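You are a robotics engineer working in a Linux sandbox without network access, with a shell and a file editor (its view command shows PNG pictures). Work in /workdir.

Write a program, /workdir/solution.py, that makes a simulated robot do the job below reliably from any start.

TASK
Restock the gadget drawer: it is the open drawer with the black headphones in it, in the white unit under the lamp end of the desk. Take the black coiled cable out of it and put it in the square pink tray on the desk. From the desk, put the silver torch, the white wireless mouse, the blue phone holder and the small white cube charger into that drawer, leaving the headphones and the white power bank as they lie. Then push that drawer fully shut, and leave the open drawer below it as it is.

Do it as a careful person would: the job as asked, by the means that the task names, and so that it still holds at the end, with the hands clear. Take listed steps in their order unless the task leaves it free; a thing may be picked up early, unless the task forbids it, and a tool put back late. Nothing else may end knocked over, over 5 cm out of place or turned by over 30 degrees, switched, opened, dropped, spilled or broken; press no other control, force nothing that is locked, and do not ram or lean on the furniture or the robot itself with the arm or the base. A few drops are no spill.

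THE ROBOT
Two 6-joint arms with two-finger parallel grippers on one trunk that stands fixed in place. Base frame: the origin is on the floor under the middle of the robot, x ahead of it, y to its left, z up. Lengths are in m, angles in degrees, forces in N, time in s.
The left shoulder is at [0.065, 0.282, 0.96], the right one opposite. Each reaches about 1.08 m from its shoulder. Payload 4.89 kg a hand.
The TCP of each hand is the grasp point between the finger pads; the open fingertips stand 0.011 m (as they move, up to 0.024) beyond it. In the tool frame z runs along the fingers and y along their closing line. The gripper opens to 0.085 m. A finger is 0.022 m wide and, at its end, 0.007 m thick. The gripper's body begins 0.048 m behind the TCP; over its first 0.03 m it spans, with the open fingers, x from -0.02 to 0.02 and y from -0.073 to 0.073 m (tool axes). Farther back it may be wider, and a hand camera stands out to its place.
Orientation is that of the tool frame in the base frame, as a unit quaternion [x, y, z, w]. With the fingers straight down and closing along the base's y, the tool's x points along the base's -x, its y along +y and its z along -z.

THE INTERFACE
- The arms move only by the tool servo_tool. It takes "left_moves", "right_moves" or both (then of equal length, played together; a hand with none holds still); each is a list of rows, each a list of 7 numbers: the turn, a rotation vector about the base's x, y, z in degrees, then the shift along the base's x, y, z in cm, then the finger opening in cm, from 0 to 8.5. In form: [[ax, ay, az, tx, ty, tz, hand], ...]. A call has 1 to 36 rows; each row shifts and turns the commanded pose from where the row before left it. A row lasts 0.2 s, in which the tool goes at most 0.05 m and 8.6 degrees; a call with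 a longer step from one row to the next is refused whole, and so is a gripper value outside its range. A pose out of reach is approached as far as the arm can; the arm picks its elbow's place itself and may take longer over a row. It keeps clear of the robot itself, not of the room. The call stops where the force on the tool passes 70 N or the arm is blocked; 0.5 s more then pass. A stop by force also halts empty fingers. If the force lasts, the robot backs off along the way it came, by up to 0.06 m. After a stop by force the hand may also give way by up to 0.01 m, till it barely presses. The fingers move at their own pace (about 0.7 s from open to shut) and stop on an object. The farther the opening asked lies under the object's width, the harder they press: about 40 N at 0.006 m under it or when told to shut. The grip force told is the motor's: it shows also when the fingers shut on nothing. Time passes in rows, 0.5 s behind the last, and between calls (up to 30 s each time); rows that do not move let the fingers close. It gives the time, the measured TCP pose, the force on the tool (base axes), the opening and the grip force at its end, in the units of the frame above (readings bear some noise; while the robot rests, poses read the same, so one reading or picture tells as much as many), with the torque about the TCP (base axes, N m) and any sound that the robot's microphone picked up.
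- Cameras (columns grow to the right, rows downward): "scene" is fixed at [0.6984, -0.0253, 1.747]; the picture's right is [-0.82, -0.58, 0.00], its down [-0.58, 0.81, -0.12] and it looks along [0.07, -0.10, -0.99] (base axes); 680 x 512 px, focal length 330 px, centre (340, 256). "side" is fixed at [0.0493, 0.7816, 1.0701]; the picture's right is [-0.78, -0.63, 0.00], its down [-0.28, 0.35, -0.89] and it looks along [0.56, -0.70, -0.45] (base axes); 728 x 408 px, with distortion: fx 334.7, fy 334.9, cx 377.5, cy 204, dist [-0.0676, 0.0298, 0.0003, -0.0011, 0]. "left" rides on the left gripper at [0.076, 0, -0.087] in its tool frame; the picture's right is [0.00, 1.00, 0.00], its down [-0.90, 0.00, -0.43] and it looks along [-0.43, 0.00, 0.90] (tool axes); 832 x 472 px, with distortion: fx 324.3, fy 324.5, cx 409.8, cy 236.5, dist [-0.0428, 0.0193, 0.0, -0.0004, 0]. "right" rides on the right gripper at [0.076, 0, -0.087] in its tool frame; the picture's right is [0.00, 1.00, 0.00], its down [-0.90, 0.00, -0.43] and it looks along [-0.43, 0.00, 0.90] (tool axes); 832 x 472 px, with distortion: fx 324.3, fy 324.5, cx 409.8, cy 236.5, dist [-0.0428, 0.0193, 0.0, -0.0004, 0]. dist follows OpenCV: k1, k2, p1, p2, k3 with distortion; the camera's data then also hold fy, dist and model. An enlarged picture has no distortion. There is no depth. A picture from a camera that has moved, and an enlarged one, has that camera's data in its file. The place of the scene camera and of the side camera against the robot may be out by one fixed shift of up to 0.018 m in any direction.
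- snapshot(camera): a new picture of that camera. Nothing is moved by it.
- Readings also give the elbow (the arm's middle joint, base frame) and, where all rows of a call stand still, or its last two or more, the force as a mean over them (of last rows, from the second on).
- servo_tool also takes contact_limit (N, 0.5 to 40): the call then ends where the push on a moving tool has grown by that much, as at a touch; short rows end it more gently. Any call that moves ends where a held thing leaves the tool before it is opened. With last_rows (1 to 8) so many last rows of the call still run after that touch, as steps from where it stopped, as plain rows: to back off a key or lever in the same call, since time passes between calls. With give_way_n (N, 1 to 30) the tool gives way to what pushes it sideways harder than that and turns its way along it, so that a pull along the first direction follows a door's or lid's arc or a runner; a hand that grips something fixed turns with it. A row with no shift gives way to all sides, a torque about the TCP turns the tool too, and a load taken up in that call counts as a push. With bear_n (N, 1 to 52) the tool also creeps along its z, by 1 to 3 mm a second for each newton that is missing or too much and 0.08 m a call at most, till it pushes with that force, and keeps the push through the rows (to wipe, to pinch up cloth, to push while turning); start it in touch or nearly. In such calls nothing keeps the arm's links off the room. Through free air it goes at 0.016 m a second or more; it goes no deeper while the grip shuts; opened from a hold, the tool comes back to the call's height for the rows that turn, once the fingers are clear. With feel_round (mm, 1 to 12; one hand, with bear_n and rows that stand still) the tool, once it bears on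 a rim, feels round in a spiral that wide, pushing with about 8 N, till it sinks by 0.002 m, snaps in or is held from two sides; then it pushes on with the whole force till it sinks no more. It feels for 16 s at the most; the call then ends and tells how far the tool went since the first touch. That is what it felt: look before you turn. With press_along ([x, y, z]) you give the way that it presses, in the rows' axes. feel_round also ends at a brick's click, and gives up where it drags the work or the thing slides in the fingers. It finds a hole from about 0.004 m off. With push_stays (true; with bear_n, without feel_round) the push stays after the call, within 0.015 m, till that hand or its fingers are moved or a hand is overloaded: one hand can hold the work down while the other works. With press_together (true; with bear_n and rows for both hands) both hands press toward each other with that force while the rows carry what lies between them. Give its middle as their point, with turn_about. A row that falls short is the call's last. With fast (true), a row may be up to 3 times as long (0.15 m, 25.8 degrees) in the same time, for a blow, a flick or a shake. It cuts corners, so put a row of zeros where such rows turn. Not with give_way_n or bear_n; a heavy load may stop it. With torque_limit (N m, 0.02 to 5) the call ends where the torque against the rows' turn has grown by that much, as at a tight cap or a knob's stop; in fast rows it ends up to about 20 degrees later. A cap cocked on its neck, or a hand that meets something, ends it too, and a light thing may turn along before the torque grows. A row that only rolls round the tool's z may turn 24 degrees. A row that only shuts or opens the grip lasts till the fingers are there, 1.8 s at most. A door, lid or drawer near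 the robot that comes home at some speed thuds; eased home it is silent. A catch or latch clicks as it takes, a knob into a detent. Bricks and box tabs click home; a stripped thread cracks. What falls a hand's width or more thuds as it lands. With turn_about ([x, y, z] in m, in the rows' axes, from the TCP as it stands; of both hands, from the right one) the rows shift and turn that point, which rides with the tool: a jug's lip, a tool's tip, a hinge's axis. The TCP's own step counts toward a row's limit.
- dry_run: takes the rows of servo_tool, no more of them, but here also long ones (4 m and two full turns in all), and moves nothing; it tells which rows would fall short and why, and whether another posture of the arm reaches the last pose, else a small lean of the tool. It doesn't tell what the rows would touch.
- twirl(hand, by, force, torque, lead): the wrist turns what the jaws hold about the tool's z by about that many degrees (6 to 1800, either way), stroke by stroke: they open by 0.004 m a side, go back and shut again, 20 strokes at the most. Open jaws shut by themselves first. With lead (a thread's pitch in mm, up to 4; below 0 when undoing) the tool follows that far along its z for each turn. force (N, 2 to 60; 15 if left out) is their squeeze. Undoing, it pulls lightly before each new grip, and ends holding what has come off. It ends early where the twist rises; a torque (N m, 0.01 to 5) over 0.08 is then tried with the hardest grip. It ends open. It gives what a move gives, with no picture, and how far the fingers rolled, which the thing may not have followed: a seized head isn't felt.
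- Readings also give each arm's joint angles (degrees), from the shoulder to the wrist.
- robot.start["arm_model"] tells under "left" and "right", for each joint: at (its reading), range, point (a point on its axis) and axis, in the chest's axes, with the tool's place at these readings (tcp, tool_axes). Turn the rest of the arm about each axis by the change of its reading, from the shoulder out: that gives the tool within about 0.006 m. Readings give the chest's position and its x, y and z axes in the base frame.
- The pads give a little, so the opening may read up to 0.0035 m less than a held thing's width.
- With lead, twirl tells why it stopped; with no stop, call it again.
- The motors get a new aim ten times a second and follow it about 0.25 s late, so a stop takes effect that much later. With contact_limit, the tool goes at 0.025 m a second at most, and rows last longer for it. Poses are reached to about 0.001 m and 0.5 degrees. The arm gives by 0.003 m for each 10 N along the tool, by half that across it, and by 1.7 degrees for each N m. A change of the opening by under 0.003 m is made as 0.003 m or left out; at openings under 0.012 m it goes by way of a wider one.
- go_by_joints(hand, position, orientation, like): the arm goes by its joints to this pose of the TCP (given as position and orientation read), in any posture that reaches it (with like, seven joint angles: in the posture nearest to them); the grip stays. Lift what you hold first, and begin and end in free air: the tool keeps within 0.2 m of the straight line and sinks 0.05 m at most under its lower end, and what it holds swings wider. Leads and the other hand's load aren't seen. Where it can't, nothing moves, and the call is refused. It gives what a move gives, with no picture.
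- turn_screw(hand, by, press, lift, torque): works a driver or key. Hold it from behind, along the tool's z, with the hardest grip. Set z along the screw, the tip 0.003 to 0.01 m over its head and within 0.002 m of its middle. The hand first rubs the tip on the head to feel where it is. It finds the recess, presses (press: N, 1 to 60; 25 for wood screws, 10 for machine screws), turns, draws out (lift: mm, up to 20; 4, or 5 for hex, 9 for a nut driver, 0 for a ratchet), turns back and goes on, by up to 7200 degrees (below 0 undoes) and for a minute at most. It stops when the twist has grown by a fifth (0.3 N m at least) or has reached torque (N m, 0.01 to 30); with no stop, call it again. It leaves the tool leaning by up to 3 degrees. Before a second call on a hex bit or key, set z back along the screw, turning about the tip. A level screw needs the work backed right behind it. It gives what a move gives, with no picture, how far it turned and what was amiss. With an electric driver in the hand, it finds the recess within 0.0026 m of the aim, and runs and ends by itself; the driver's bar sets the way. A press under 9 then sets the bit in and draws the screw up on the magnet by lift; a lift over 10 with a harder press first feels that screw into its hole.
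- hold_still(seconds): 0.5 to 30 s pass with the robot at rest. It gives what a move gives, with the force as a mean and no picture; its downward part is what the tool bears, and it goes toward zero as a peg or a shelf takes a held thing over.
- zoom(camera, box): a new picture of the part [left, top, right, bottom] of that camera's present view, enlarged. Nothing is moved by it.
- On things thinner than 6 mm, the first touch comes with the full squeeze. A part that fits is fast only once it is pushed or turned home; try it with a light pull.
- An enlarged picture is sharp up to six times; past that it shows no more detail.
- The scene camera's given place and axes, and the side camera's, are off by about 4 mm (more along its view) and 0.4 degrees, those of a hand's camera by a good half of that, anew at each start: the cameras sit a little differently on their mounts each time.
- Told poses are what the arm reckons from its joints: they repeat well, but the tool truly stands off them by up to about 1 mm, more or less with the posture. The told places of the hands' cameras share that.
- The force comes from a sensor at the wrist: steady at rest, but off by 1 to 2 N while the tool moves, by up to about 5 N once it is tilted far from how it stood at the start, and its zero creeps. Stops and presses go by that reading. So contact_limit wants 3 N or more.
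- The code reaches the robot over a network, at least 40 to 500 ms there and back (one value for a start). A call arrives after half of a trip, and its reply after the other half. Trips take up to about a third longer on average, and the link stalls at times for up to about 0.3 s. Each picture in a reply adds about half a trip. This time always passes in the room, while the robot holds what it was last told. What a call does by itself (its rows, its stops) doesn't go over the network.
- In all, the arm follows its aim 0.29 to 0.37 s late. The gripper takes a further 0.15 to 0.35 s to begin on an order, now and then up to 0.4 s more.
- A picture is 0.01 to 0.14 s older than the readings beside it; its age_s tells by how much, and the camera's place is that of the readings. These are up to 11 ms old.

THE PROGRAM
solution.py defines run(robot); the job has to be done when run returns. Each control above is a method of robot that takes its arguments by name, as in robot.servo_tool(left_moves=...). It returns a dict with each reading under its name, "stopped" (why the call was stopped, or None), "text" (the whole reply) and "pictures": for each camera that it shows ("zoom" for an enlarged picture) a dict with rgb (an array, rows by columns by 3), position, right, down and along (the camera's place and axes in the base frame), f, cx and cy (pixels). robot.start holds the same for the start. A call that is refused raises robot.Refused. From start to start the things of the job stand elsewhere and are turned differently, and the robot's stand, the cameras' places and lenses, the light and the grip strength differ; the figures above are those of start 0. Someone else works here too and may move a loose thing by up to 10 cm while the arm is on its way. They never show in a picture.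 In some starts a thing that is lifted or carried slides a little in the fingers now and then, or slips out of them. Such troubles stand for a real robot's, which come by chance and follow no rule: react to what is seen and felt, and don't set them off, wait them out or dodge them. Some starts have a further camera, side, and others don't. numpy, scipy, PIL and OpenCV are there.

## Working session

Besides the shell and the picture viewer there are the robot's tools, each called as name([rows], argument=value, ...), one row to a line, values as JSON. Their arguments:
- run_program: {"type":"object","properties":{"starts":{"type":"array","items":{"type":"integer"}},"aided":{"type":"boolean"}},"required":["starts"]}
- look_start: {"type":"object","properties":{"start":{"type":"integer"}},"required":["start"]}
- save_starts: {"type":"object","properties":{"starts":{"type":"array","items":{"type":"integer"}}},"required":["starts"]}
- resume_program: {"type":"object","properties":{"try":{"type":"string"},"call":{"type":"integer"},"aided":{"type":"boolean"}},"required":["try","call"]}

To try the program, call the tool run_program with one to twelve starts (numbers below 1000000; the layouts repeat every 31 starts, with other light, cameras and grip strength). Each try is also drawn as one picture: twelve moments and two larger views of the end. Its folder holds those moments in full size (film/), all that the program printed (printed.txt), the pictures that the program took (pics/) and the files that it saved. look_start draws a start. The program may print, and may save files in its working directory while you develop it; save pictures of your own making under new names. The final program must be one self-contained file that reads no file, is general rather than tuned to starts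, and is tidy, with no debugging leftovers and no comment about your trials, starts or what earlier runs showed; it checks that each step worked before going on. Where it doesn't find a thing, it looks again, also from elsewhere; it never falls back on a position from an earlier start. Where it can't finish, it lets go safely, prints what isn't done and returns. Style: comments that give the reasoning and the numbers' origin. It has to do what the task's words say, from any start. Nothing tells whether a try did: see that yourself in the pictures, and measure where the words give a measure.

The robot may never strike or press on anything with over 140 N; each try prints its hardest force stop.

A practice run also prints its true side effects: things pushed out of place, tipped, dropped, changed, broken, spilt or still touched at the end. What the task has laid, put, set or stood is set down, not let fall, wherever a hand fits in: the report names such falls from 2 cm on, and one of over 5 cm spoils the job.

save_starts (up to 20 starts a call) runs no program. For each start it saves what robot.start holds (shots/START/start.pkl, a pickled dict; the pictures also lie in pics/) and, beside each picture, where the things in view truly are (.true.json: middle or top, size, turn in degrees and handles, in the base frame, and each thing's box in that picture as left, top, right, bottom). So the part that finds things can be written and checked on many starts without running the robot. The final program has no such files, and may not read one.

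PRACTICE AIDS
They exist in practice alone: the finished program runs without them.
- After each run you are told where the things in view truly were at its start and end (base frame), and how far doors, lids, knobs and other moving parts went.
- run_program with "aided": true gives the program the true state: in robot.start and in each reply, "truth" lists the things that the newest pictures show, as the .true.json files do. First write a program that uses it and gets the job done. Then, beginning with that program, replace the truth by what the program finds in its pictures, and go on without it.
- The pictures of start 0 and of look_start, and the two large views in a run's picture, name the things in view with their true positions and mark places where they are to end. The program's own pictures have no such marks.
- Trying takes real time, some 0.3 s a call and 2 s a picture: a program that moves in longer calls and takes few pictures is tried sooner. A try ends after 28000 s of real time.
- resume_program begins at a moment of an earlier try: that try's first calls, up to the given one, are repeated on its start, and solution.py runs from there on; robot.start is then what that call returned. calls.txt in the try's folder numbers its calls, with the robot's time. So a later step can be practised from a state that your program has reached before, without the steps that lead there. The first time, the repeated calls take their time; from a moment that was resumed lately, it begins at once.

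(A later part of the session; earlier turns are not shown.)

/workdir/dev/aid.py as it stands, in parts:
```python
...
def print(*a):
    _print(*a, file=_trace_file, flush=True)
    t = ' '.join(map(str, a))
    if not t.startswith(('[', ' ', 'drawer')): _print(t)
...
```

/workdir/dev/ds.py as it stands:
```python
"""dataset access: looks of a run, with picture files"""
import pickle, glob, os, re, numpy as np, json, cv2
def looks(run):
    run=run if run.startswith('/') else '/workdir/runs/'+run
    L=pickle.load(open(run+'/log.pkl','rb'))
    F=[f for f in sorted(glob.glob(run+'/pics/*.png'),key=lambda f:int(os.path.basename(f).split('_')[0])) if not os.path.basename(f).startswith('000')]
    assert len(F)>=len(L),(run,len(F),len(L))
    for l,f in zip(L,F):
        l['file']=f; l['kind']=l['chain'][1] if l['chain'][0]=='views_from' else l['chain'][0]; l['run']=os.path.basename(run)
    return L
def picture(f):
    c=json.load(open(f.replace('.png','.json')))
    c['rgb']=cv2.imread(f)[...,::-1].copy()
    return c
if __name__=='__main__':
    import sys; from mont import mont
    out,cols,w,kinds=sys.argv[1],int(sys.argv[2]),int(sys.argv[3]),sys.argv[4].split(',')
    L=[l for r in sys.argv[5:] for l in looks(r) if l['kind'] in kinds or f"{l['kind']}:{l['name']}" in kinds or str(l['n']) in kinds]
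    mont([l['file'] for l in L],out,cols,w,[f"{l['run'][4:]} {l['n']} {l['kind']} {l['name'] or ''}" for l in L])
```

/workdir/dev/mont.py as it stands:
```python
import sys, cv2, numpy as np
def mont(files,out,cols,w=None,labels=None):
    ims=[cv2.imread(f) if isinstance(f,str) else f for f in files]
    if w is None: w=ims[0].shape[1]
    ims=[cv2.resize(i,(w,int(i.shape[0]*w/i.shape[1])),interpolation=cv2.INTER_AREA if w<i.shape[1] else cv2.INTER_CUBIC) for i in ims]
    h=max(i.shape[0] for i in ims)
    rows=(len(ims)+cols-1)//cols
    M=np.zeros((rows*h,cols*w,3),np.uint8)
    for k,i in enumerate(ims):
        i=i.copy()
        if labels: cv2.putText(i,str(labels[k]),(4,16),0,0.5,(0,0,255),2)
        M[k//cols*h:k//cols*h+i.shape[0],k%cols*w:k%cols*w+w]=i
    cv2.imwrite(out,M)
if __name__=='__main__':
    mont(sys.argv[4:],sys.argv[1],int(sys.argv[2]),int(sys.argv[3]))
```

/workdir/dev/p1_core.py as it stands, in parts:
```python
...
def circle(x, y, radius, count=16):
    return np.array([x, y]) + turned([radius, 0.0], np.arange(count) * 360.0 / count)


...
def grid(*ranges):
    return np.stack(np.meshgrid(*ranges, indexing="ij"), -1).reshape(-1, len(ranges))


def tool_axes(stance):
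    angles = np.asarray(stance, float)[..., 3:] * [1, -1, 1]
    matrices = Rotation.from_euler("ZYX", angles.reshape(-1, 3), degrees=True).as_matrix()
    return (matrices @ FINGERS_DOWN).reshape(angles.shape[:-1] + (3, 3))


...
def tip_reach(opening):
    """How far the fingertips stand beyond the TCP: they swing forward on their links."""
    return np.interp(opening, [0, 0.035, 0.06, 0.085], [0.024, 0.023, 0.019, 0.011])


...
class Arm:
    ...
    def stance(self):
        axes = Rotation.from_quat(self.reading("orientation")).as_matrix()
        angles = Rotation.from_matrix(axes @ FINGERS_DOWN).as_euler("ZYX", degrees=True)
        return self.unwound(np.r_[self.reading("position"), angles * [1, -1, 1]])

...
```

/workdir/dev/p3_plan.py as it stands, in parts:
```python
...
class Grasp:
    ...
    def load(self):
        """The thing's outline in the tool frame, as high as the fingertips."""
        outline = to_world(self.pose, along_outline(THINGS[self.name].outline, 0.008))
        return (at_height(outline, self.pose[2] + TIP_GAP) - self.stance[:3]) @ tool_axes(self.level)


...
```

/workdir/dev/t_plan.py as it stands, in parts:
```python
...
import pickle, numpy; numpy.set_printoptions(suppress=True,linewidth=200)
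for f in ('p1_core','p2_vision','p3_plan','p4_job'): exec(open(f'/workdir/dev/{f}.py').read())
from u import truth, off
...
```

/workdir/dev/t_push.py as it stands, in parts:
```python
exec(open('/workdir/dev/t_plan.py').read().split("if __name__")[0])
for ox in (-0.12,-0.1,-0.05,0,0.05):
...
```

View /workdir/v/a.png

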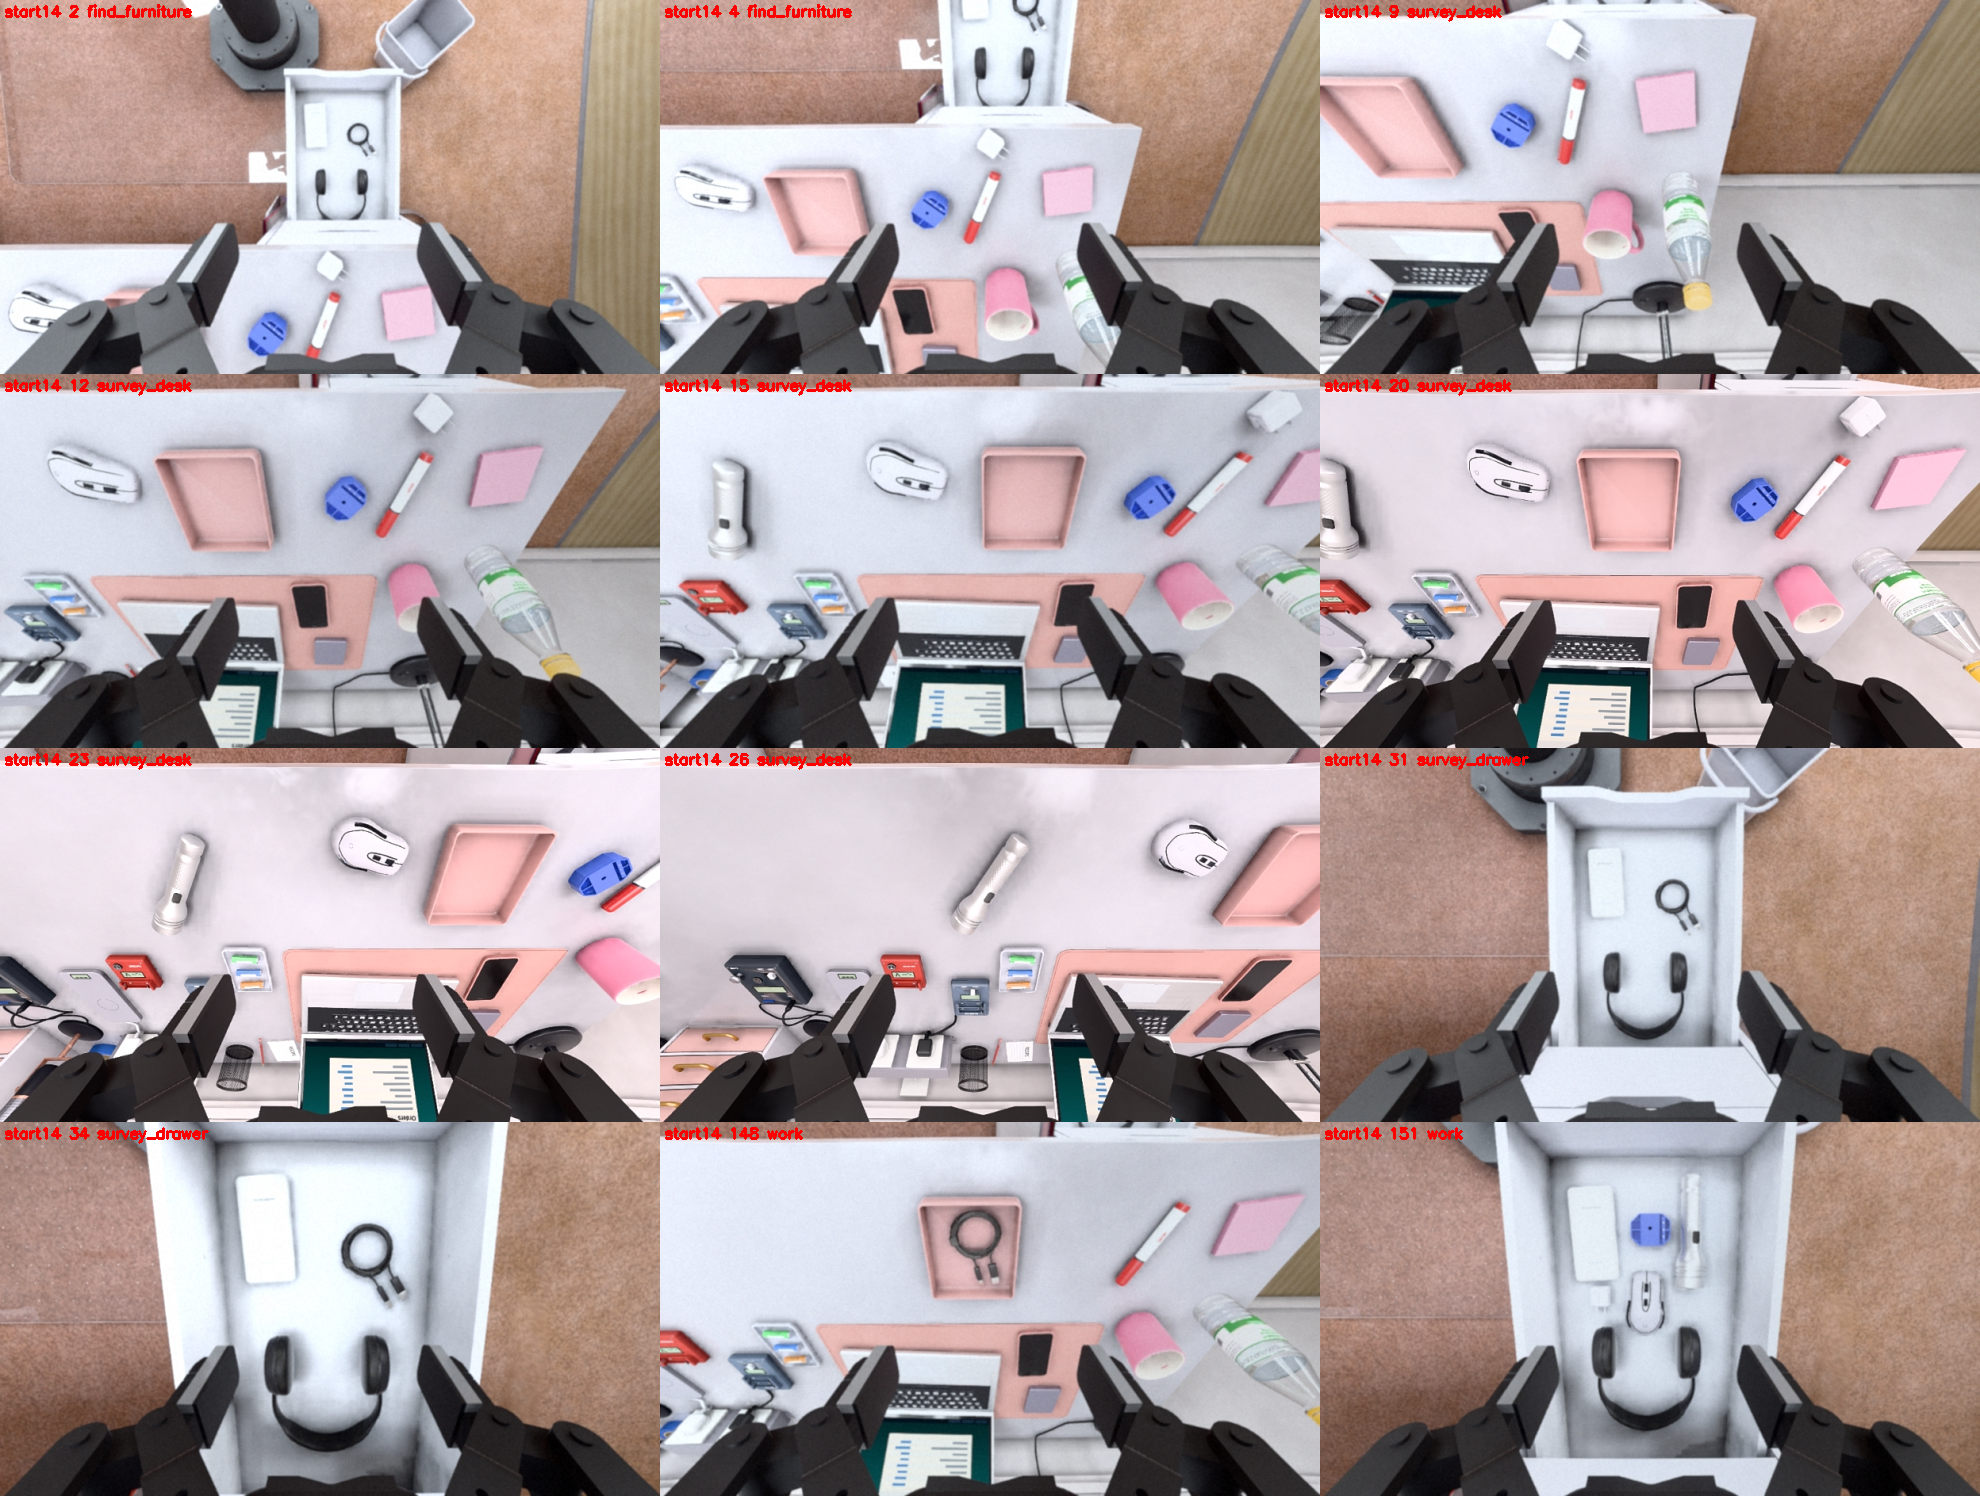

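View /workdir/v/b.png

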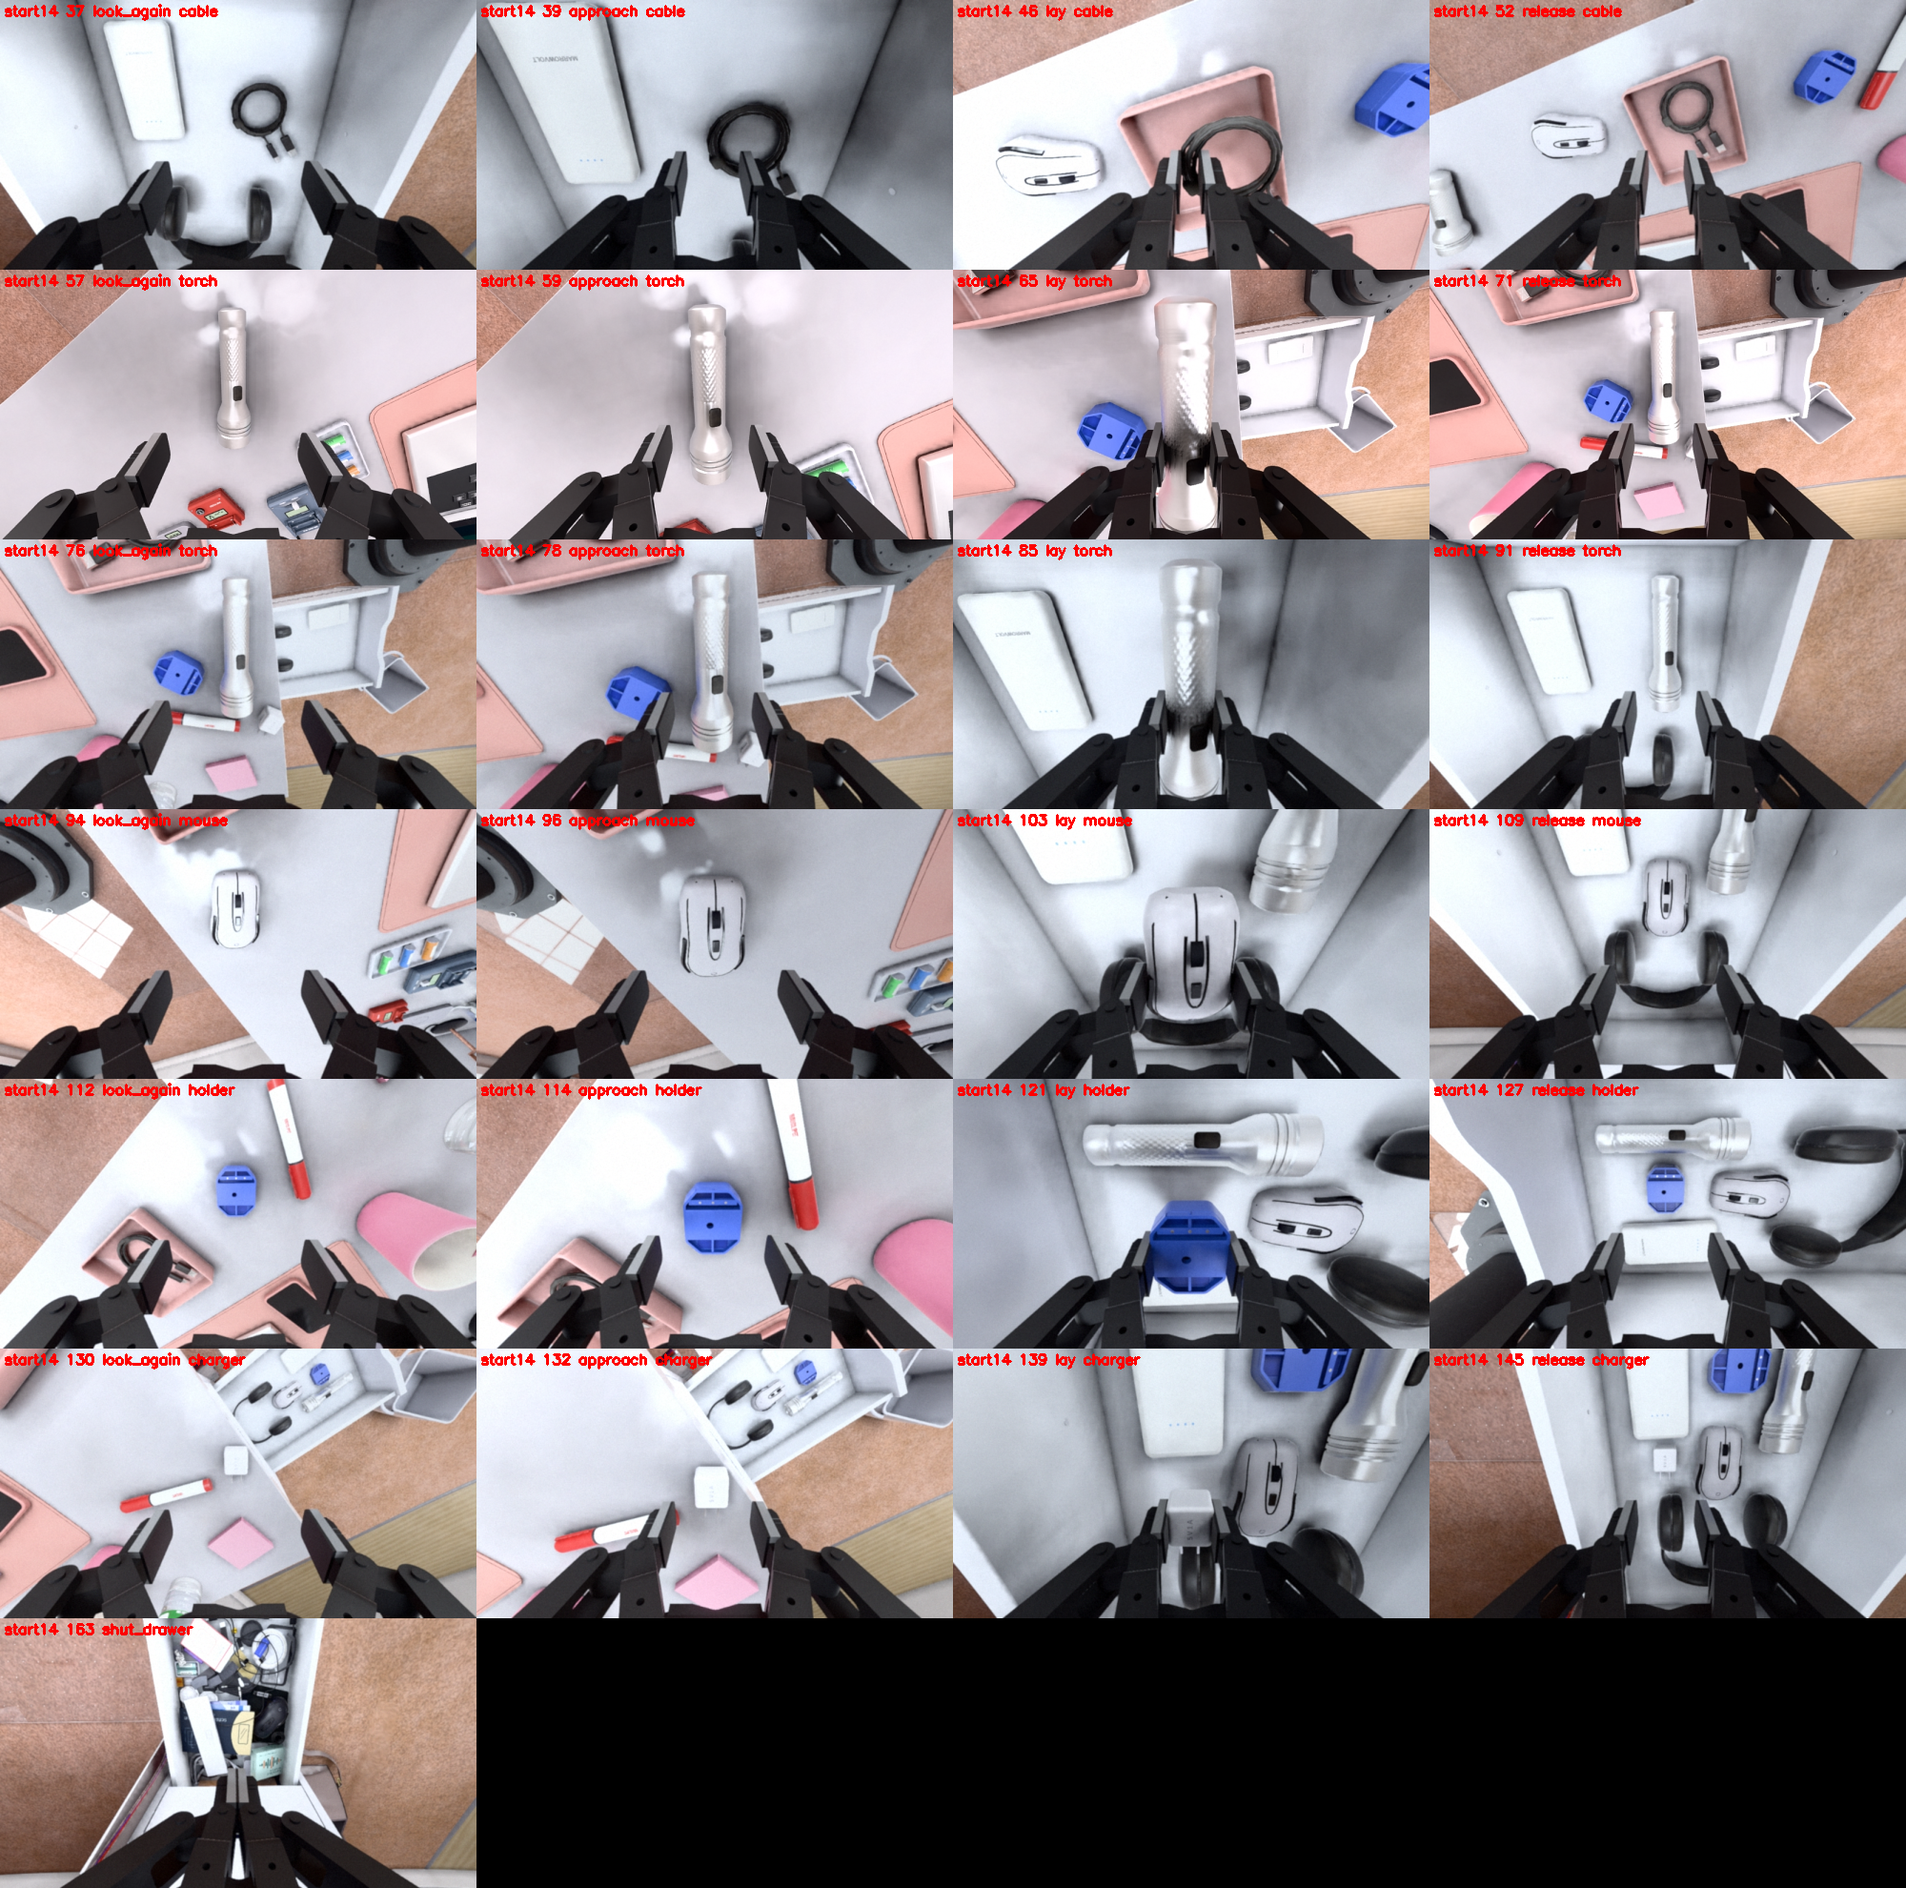

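```bash
cd /workdir/dev; cat ../runs/012_start14/pics/$(ls ../runs/012_start14/pics | grep json | sed -n 8p); echo; python3 - <<'E'
import pickle
s=pickle.load(open('/workdir/shots/3/start.pkl','rb'))
print({k:(v if k!='rgb' else v.shape) for k,v in s['pictures']['left'].items()})
E
cat > p2a.py <<'E'


# ----------------------------------------------------------------------------------------------
# Pictures. Places in a level plane are complex numbers x + iy here, which keeps turning short.
# ----------------------------------------------------------------------------------------------
def as_complex(xy):
    xy = np.asarray(xy, np.float32)
    return xy[..., 0] + 1j * xy[..., 1]


def ramp(value, low, high):
    return np.clip((value - low) / (high - low), 0, 1)


def blurred(image, sigma):
    return cv2.GaussianBlur(image, (0, 0), sigma)


class View:
    """One picture of a hand's camera, with the hand itself blanked out."""

    def __init__(self, picture, stance, opening):
        self.position = np.array(picture["position"])
        self.axes = np.array([picture[key] for key in ("right", "down", "along")])
        self.focal = np.array([picture["f"], picture.get("fy", picture["f"])])
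        self.centre = np.array([picture["cx"], picture["cy"]])
        self.distortion = picture.get("dist", [0.0] * 5)
        self.stance, self.sheets = stance, {}
        rgb = picture["rgb"].astype(np.float32)
        self.open = np.ones(rgb.shape[:2], np.float32)
        tip, half = tip_reach(opening), opening / 2
        parts = [grid([-0.02, 0.02], [-0.04, 0.04], [-0.048, -0.06])]
        for side in (-1, 1):
            pad = grid([-0.011, 0.011], [half, half + 0.01], [tip, tip - 0.04])
            links = grid([-0.019, 0.019], [half + 0.004, half + 0.03], [tip - 0.04])
            roots = grid([-0.019, 0.019], [0.01, 0.066 + 0.15 * opening], [-0.058 - 0.25 * opening])
            parts += [np.vstack([pad, links * [0.8, 1, 1]]) * [1, side, 1],
                      np.vstack([links, roots]) * [1, side, 1]]
        for part in parts:
            self.blank(stance[:3] + part @ tool_axes(stance).T)
        # Desk and drawer are white, and fill much of every picture: they give the exposure and
        # the colour cast.
        pixels = rgb[::4, ::4][self.open[::4, ::4] > 0]
        pale = (np.ptp(pixels, axis=1) < 0.16 * pixels.max(1)) & (pixels.min(1) > 90)
        pixels = pixels[pale] if pale.sum() > 200 else pixels
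        unclipped = pixels[pixels.max(1) <= max(250, np.percentile(pixels.max(1), 10))]
        cast = np.median(unclipped / unclipped.mean(1, keepdims=True).clip(1), axis=0)
        self.rgb = blurred(rgb, 0.6) / (cast * np.median(pixels)).astype(np.float32)

    def project(self, points):
        x, y, depth = np.moveaxis((points - self.position) @ self.axes.T, -1, 0)
        x, y = (np.clip(value / np.maximum(depth, 1e-3), -2, 2) for value in (x, y))
        k1, k2, p1, p2, k3 = self.distortion
        r2 = x * x + y * y
        bulge = 1 + r2 * (k1 + r2 * (k2 + r2 * k3)) + 2 * (p1 * y + p2 * x)
        return np.stack([x * bulge + p2 * r2, y * bulge + p1 * r2], -1) * self.focal + self.centre

    def blank(self, points):
        """Hides the hull of the points, and 8 px more for the camera's error on its mount."""
        hull = cv2.convexHull(self.project(points).astype(np.int32))
        cv2.fillConvexPoly(self.open, hull, 0)
        cv2.polylines(self.open, [hull], True, 0, 16)


class Sheet:
    """A view laid flat on a level plane, a pixel to the millimetre, as maps of what is seen."""
    PIXEL = 0.001

    def __init__(self, view, z, low, high):
        self.z, self.corner = z, as_complex(low)
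        self.nadir, self.altitude = as_complex(view.position), view.position[2] - z
        x, y = np.meshgrid(*(np.arange(a, b, self.PIXEL) for a, b in zip(low, high)))
        where = view.project(np.stack([x, y, np.full_like(x, z)], -1)).astype(np.float32)
        rgb = cv2.remap(view.rgb, where, None, cv2.INTER_LINEAR, borderMode=cv2.BORDER_REPLICATE)
        seen = cv2.erode(cv2.remap(view.open, where, None, cv2.INTER_NEAREST), np.ones((5, 5)))
        # Edges: slopes of brightness and tint, less the soft shadow round every thing. Squared,
        # they keep their direction but not their sign; and any clear edge counts as much as
        # a strong one, since the white things have no strong ones.
        red, green, blue = cv2.split(rgb)
        square = energy = 0
        for layer in ((red + green + blue) / 3, red - (green + blue) / 2):
            band = blurred(layer, S1) - blurred(layer, S2)
            slope = (cv2.Sobel(band, -1, 1, 0) + 1j * cv2.Sobel(band, -1, 0, 1)) / 8
            square, energy = square + slope * slope, energy + abs(slope) ** 2
        strongest = cv2.dilate(energy, np.ones((DIL, DIL)))
        edge = square / (strongest + TAU ** 2)
        red, green, blue = cv2.split(blurred(rgb, 0.8))
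        top = np.maximum(np.maximum(red, green), blue) + 0.1
        tint = ramp((top - 0.1 - np.minimum(np.minimum(red, green), blue)) / top, 0.09, 0.17)
        dark = ramp(top - 0.1, 0.6, 0.4)
        self.rgb = rgb
        self.maps = {name: layer * seen for name, layer in dict(
            seen=1, edge=edge, busy=ramp(np.sqrt(strongest), TAU, 2 * TAU), dark=dark,
            pale=(1 - tint) * (1 - dark),
            blue=ramp((blue - red) / top, 0.2, 0.35),
            pink=ramp((red - green) / top, 0.07, 0.16),
            green=ramp((green - np.maximum(red, blue)) / top, 0.06, 0.16)).items()}
S1,S2,DIL,TAU=1.0,3.0,5,0.008
E
cat > vt.py <<'E'
import sys,time,glob,os; sys.path.insert(0,'/workdir/dev')
import numpy; numpy.set_printoptions(suppress=True,linewidth=200,precision=4)
for f in ('p1_core','p2a'): exec(open(f'/workdir/dev/{f}.py').read())
import ds
from mont import mont
def view(l): return View(ds.picture(l['file']),l['stance'],l['width'])
def u8(a): return (np.clip(a,0,1)*255).astype(np.uint8)
def tile(ims,cols,out):
    h=max(i.shape[0] for i in ims); w=max(i.shape[1] for i in ims)
    o=np.zeros((-(-len(ims)//cols)*h,cols*w,3),np.uint8)
    for k,i in enumerate(ims):
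        if i.ndim==2: i=np.dstack([i]*3)
        o[k//cols*h:k//cols*h+i.shape[0],k%cols*w:k%cols*w+i.shape[1]]=i
    cv2.imwrite(out,o[...,::-1])
def edgepic(e):
    hsv=np.dstack([(np.angle(e)%(2*np.pi))/(2*np.pi)*179,np.full(e.shape,255),np.clip(abs(e),0,1)*255]).astype(np.uint8)
    return cv2.cvtColor(hsv,cv2.COLOR_HSV2RGB)
E
python3 - <<'E'
exec(open('vt.py').read())
L=ds.looks('012_start14'); ims=[]
for l in L:
    if l['n'] in (9,39,46,59,163,96):
        v=view(l); im=u8(v.rgb*.8+.15); im[v.open==0,0]=255; ims.append(im)
tile(ims,2,'../v/a.png')
E
```

```text
{"position": [0.6438, 0.1303, 1.083], "right": [0.0016, 1.0, 0.0015], "down": [0.7602, -0.0022, 0.6496], "along": [0.6496, 0.0, -0.7602], "f": 324.3, "cx": 409.8, "cy": 236.5, "fy": 324.5, "dist": [-0.0428, 0.0193, 0.0, -0.0004, 0], "model": "radial", "age_s": 0.027}
{'position': array([0.4221, 0.3873, 1.1232]), 'right': array([1.3e-03, 1.0e+00, 2.0e-04]), 'down': array([ 0.9025, -0.0013,  0.4306]), 'along': array([ 4.306e-01, -4.000e-04, -9.025e-01]), 'f': 324.3, 'cx': 409.8, 'cy': 236.5, 'fy': 324.5, 'dist': array([-0.0428,  0.0193,  0.    , -0.0004,  0.    ]), 'model': 'radial', 'age_s': 0.113, 'rgb': (472, 832, 3)}
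```

View /workdir/v/a.png

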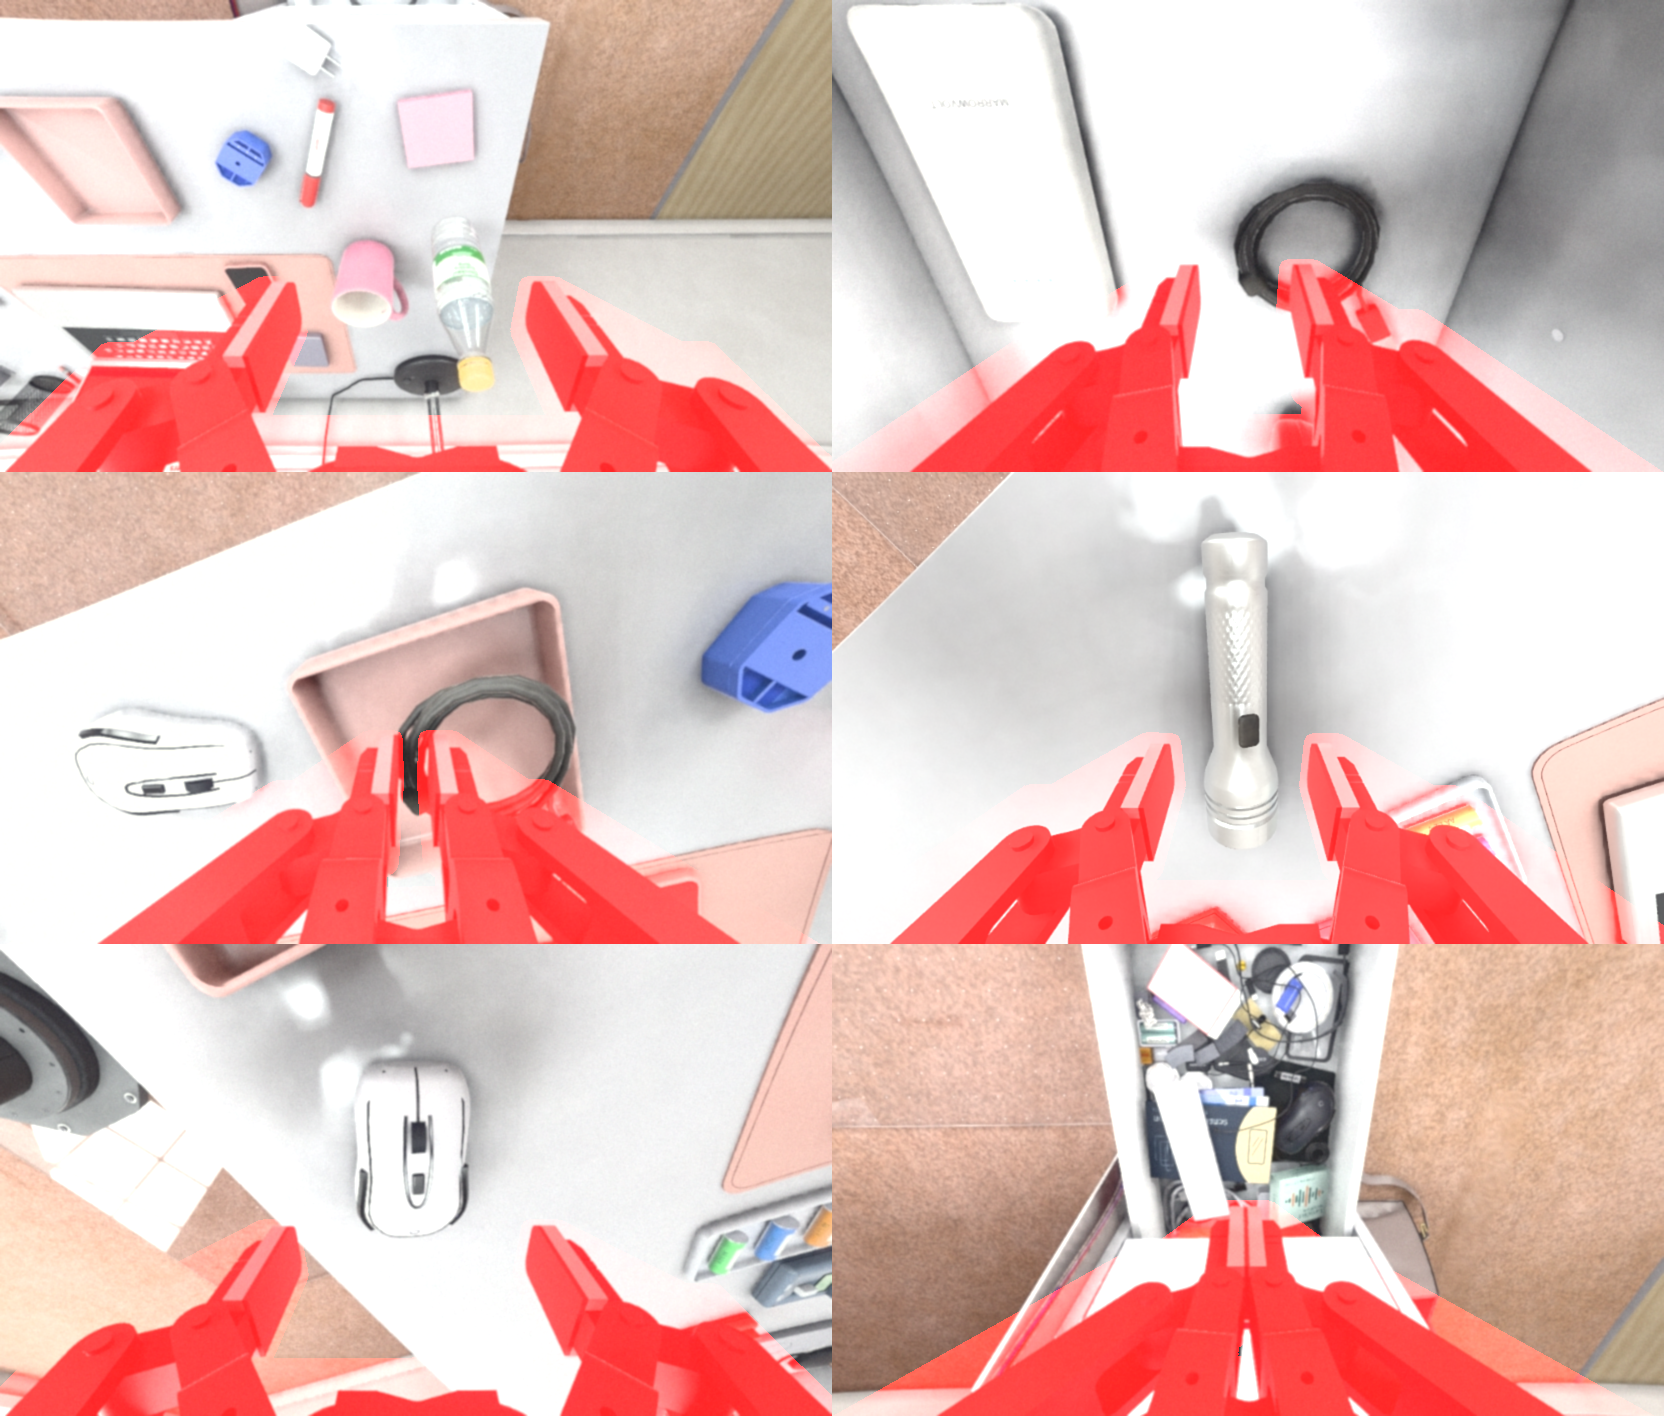

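```bash
cd /workdir/dev; python3 - <<'E'
exec(open('vt.py').read())
ims=[]
for run,arm in (('012_start14','right'),('012_start14','left'),('012_start16','left'),('011_start5','right')):
    L=[l for l in ds.looks(run) if l['arm']==arm and l['kind'] in('find_furniture','survey_desk')][:3]
    P=[ds.picture(l['file']) for l in L]
    print([l['width'] for l in L], (np.array(P[0]['position'])-L[0]['stance'][:3])@tool_axes(L[0]['stance']))
    m=np.max([p['rgb'] for p in P],0); v=view(L[0]); st=L[0]['stance']
    k=4; crop=cv2.resize(m[260:400,200:620],None,fx=k,fy=k,interpolation=cv2.INTER_CUBIC)
    for s in (-1,1):
        pts=grid([-.011,.011],[s*.0425,s*.0495],[.011,-.026])
        for u in v.project(st[:3]+pts@tool_axes(st).T):
            cv2.circle(crop,tuple(((u-[200,260]+.5)*k).astype(int)),3,(255,0,0),-1)
    ims.append(crop)
tile(ims,1,'../v/a.png')
E
```

```text
[0.0851, 0.0851, 0.0851] [ 0.0763 -0.0003 -0.0874]
[0.0851, 0.0851, 0.0851] [ 0.0761 -0.     -0.0863]
[0.085, 0.085, 0.085] [ 0.0752  0.0004 -0.0861]
[0.0851, 0.0851, 0.0851] [ 0.0763 -0.0001 -0.087 ]
```

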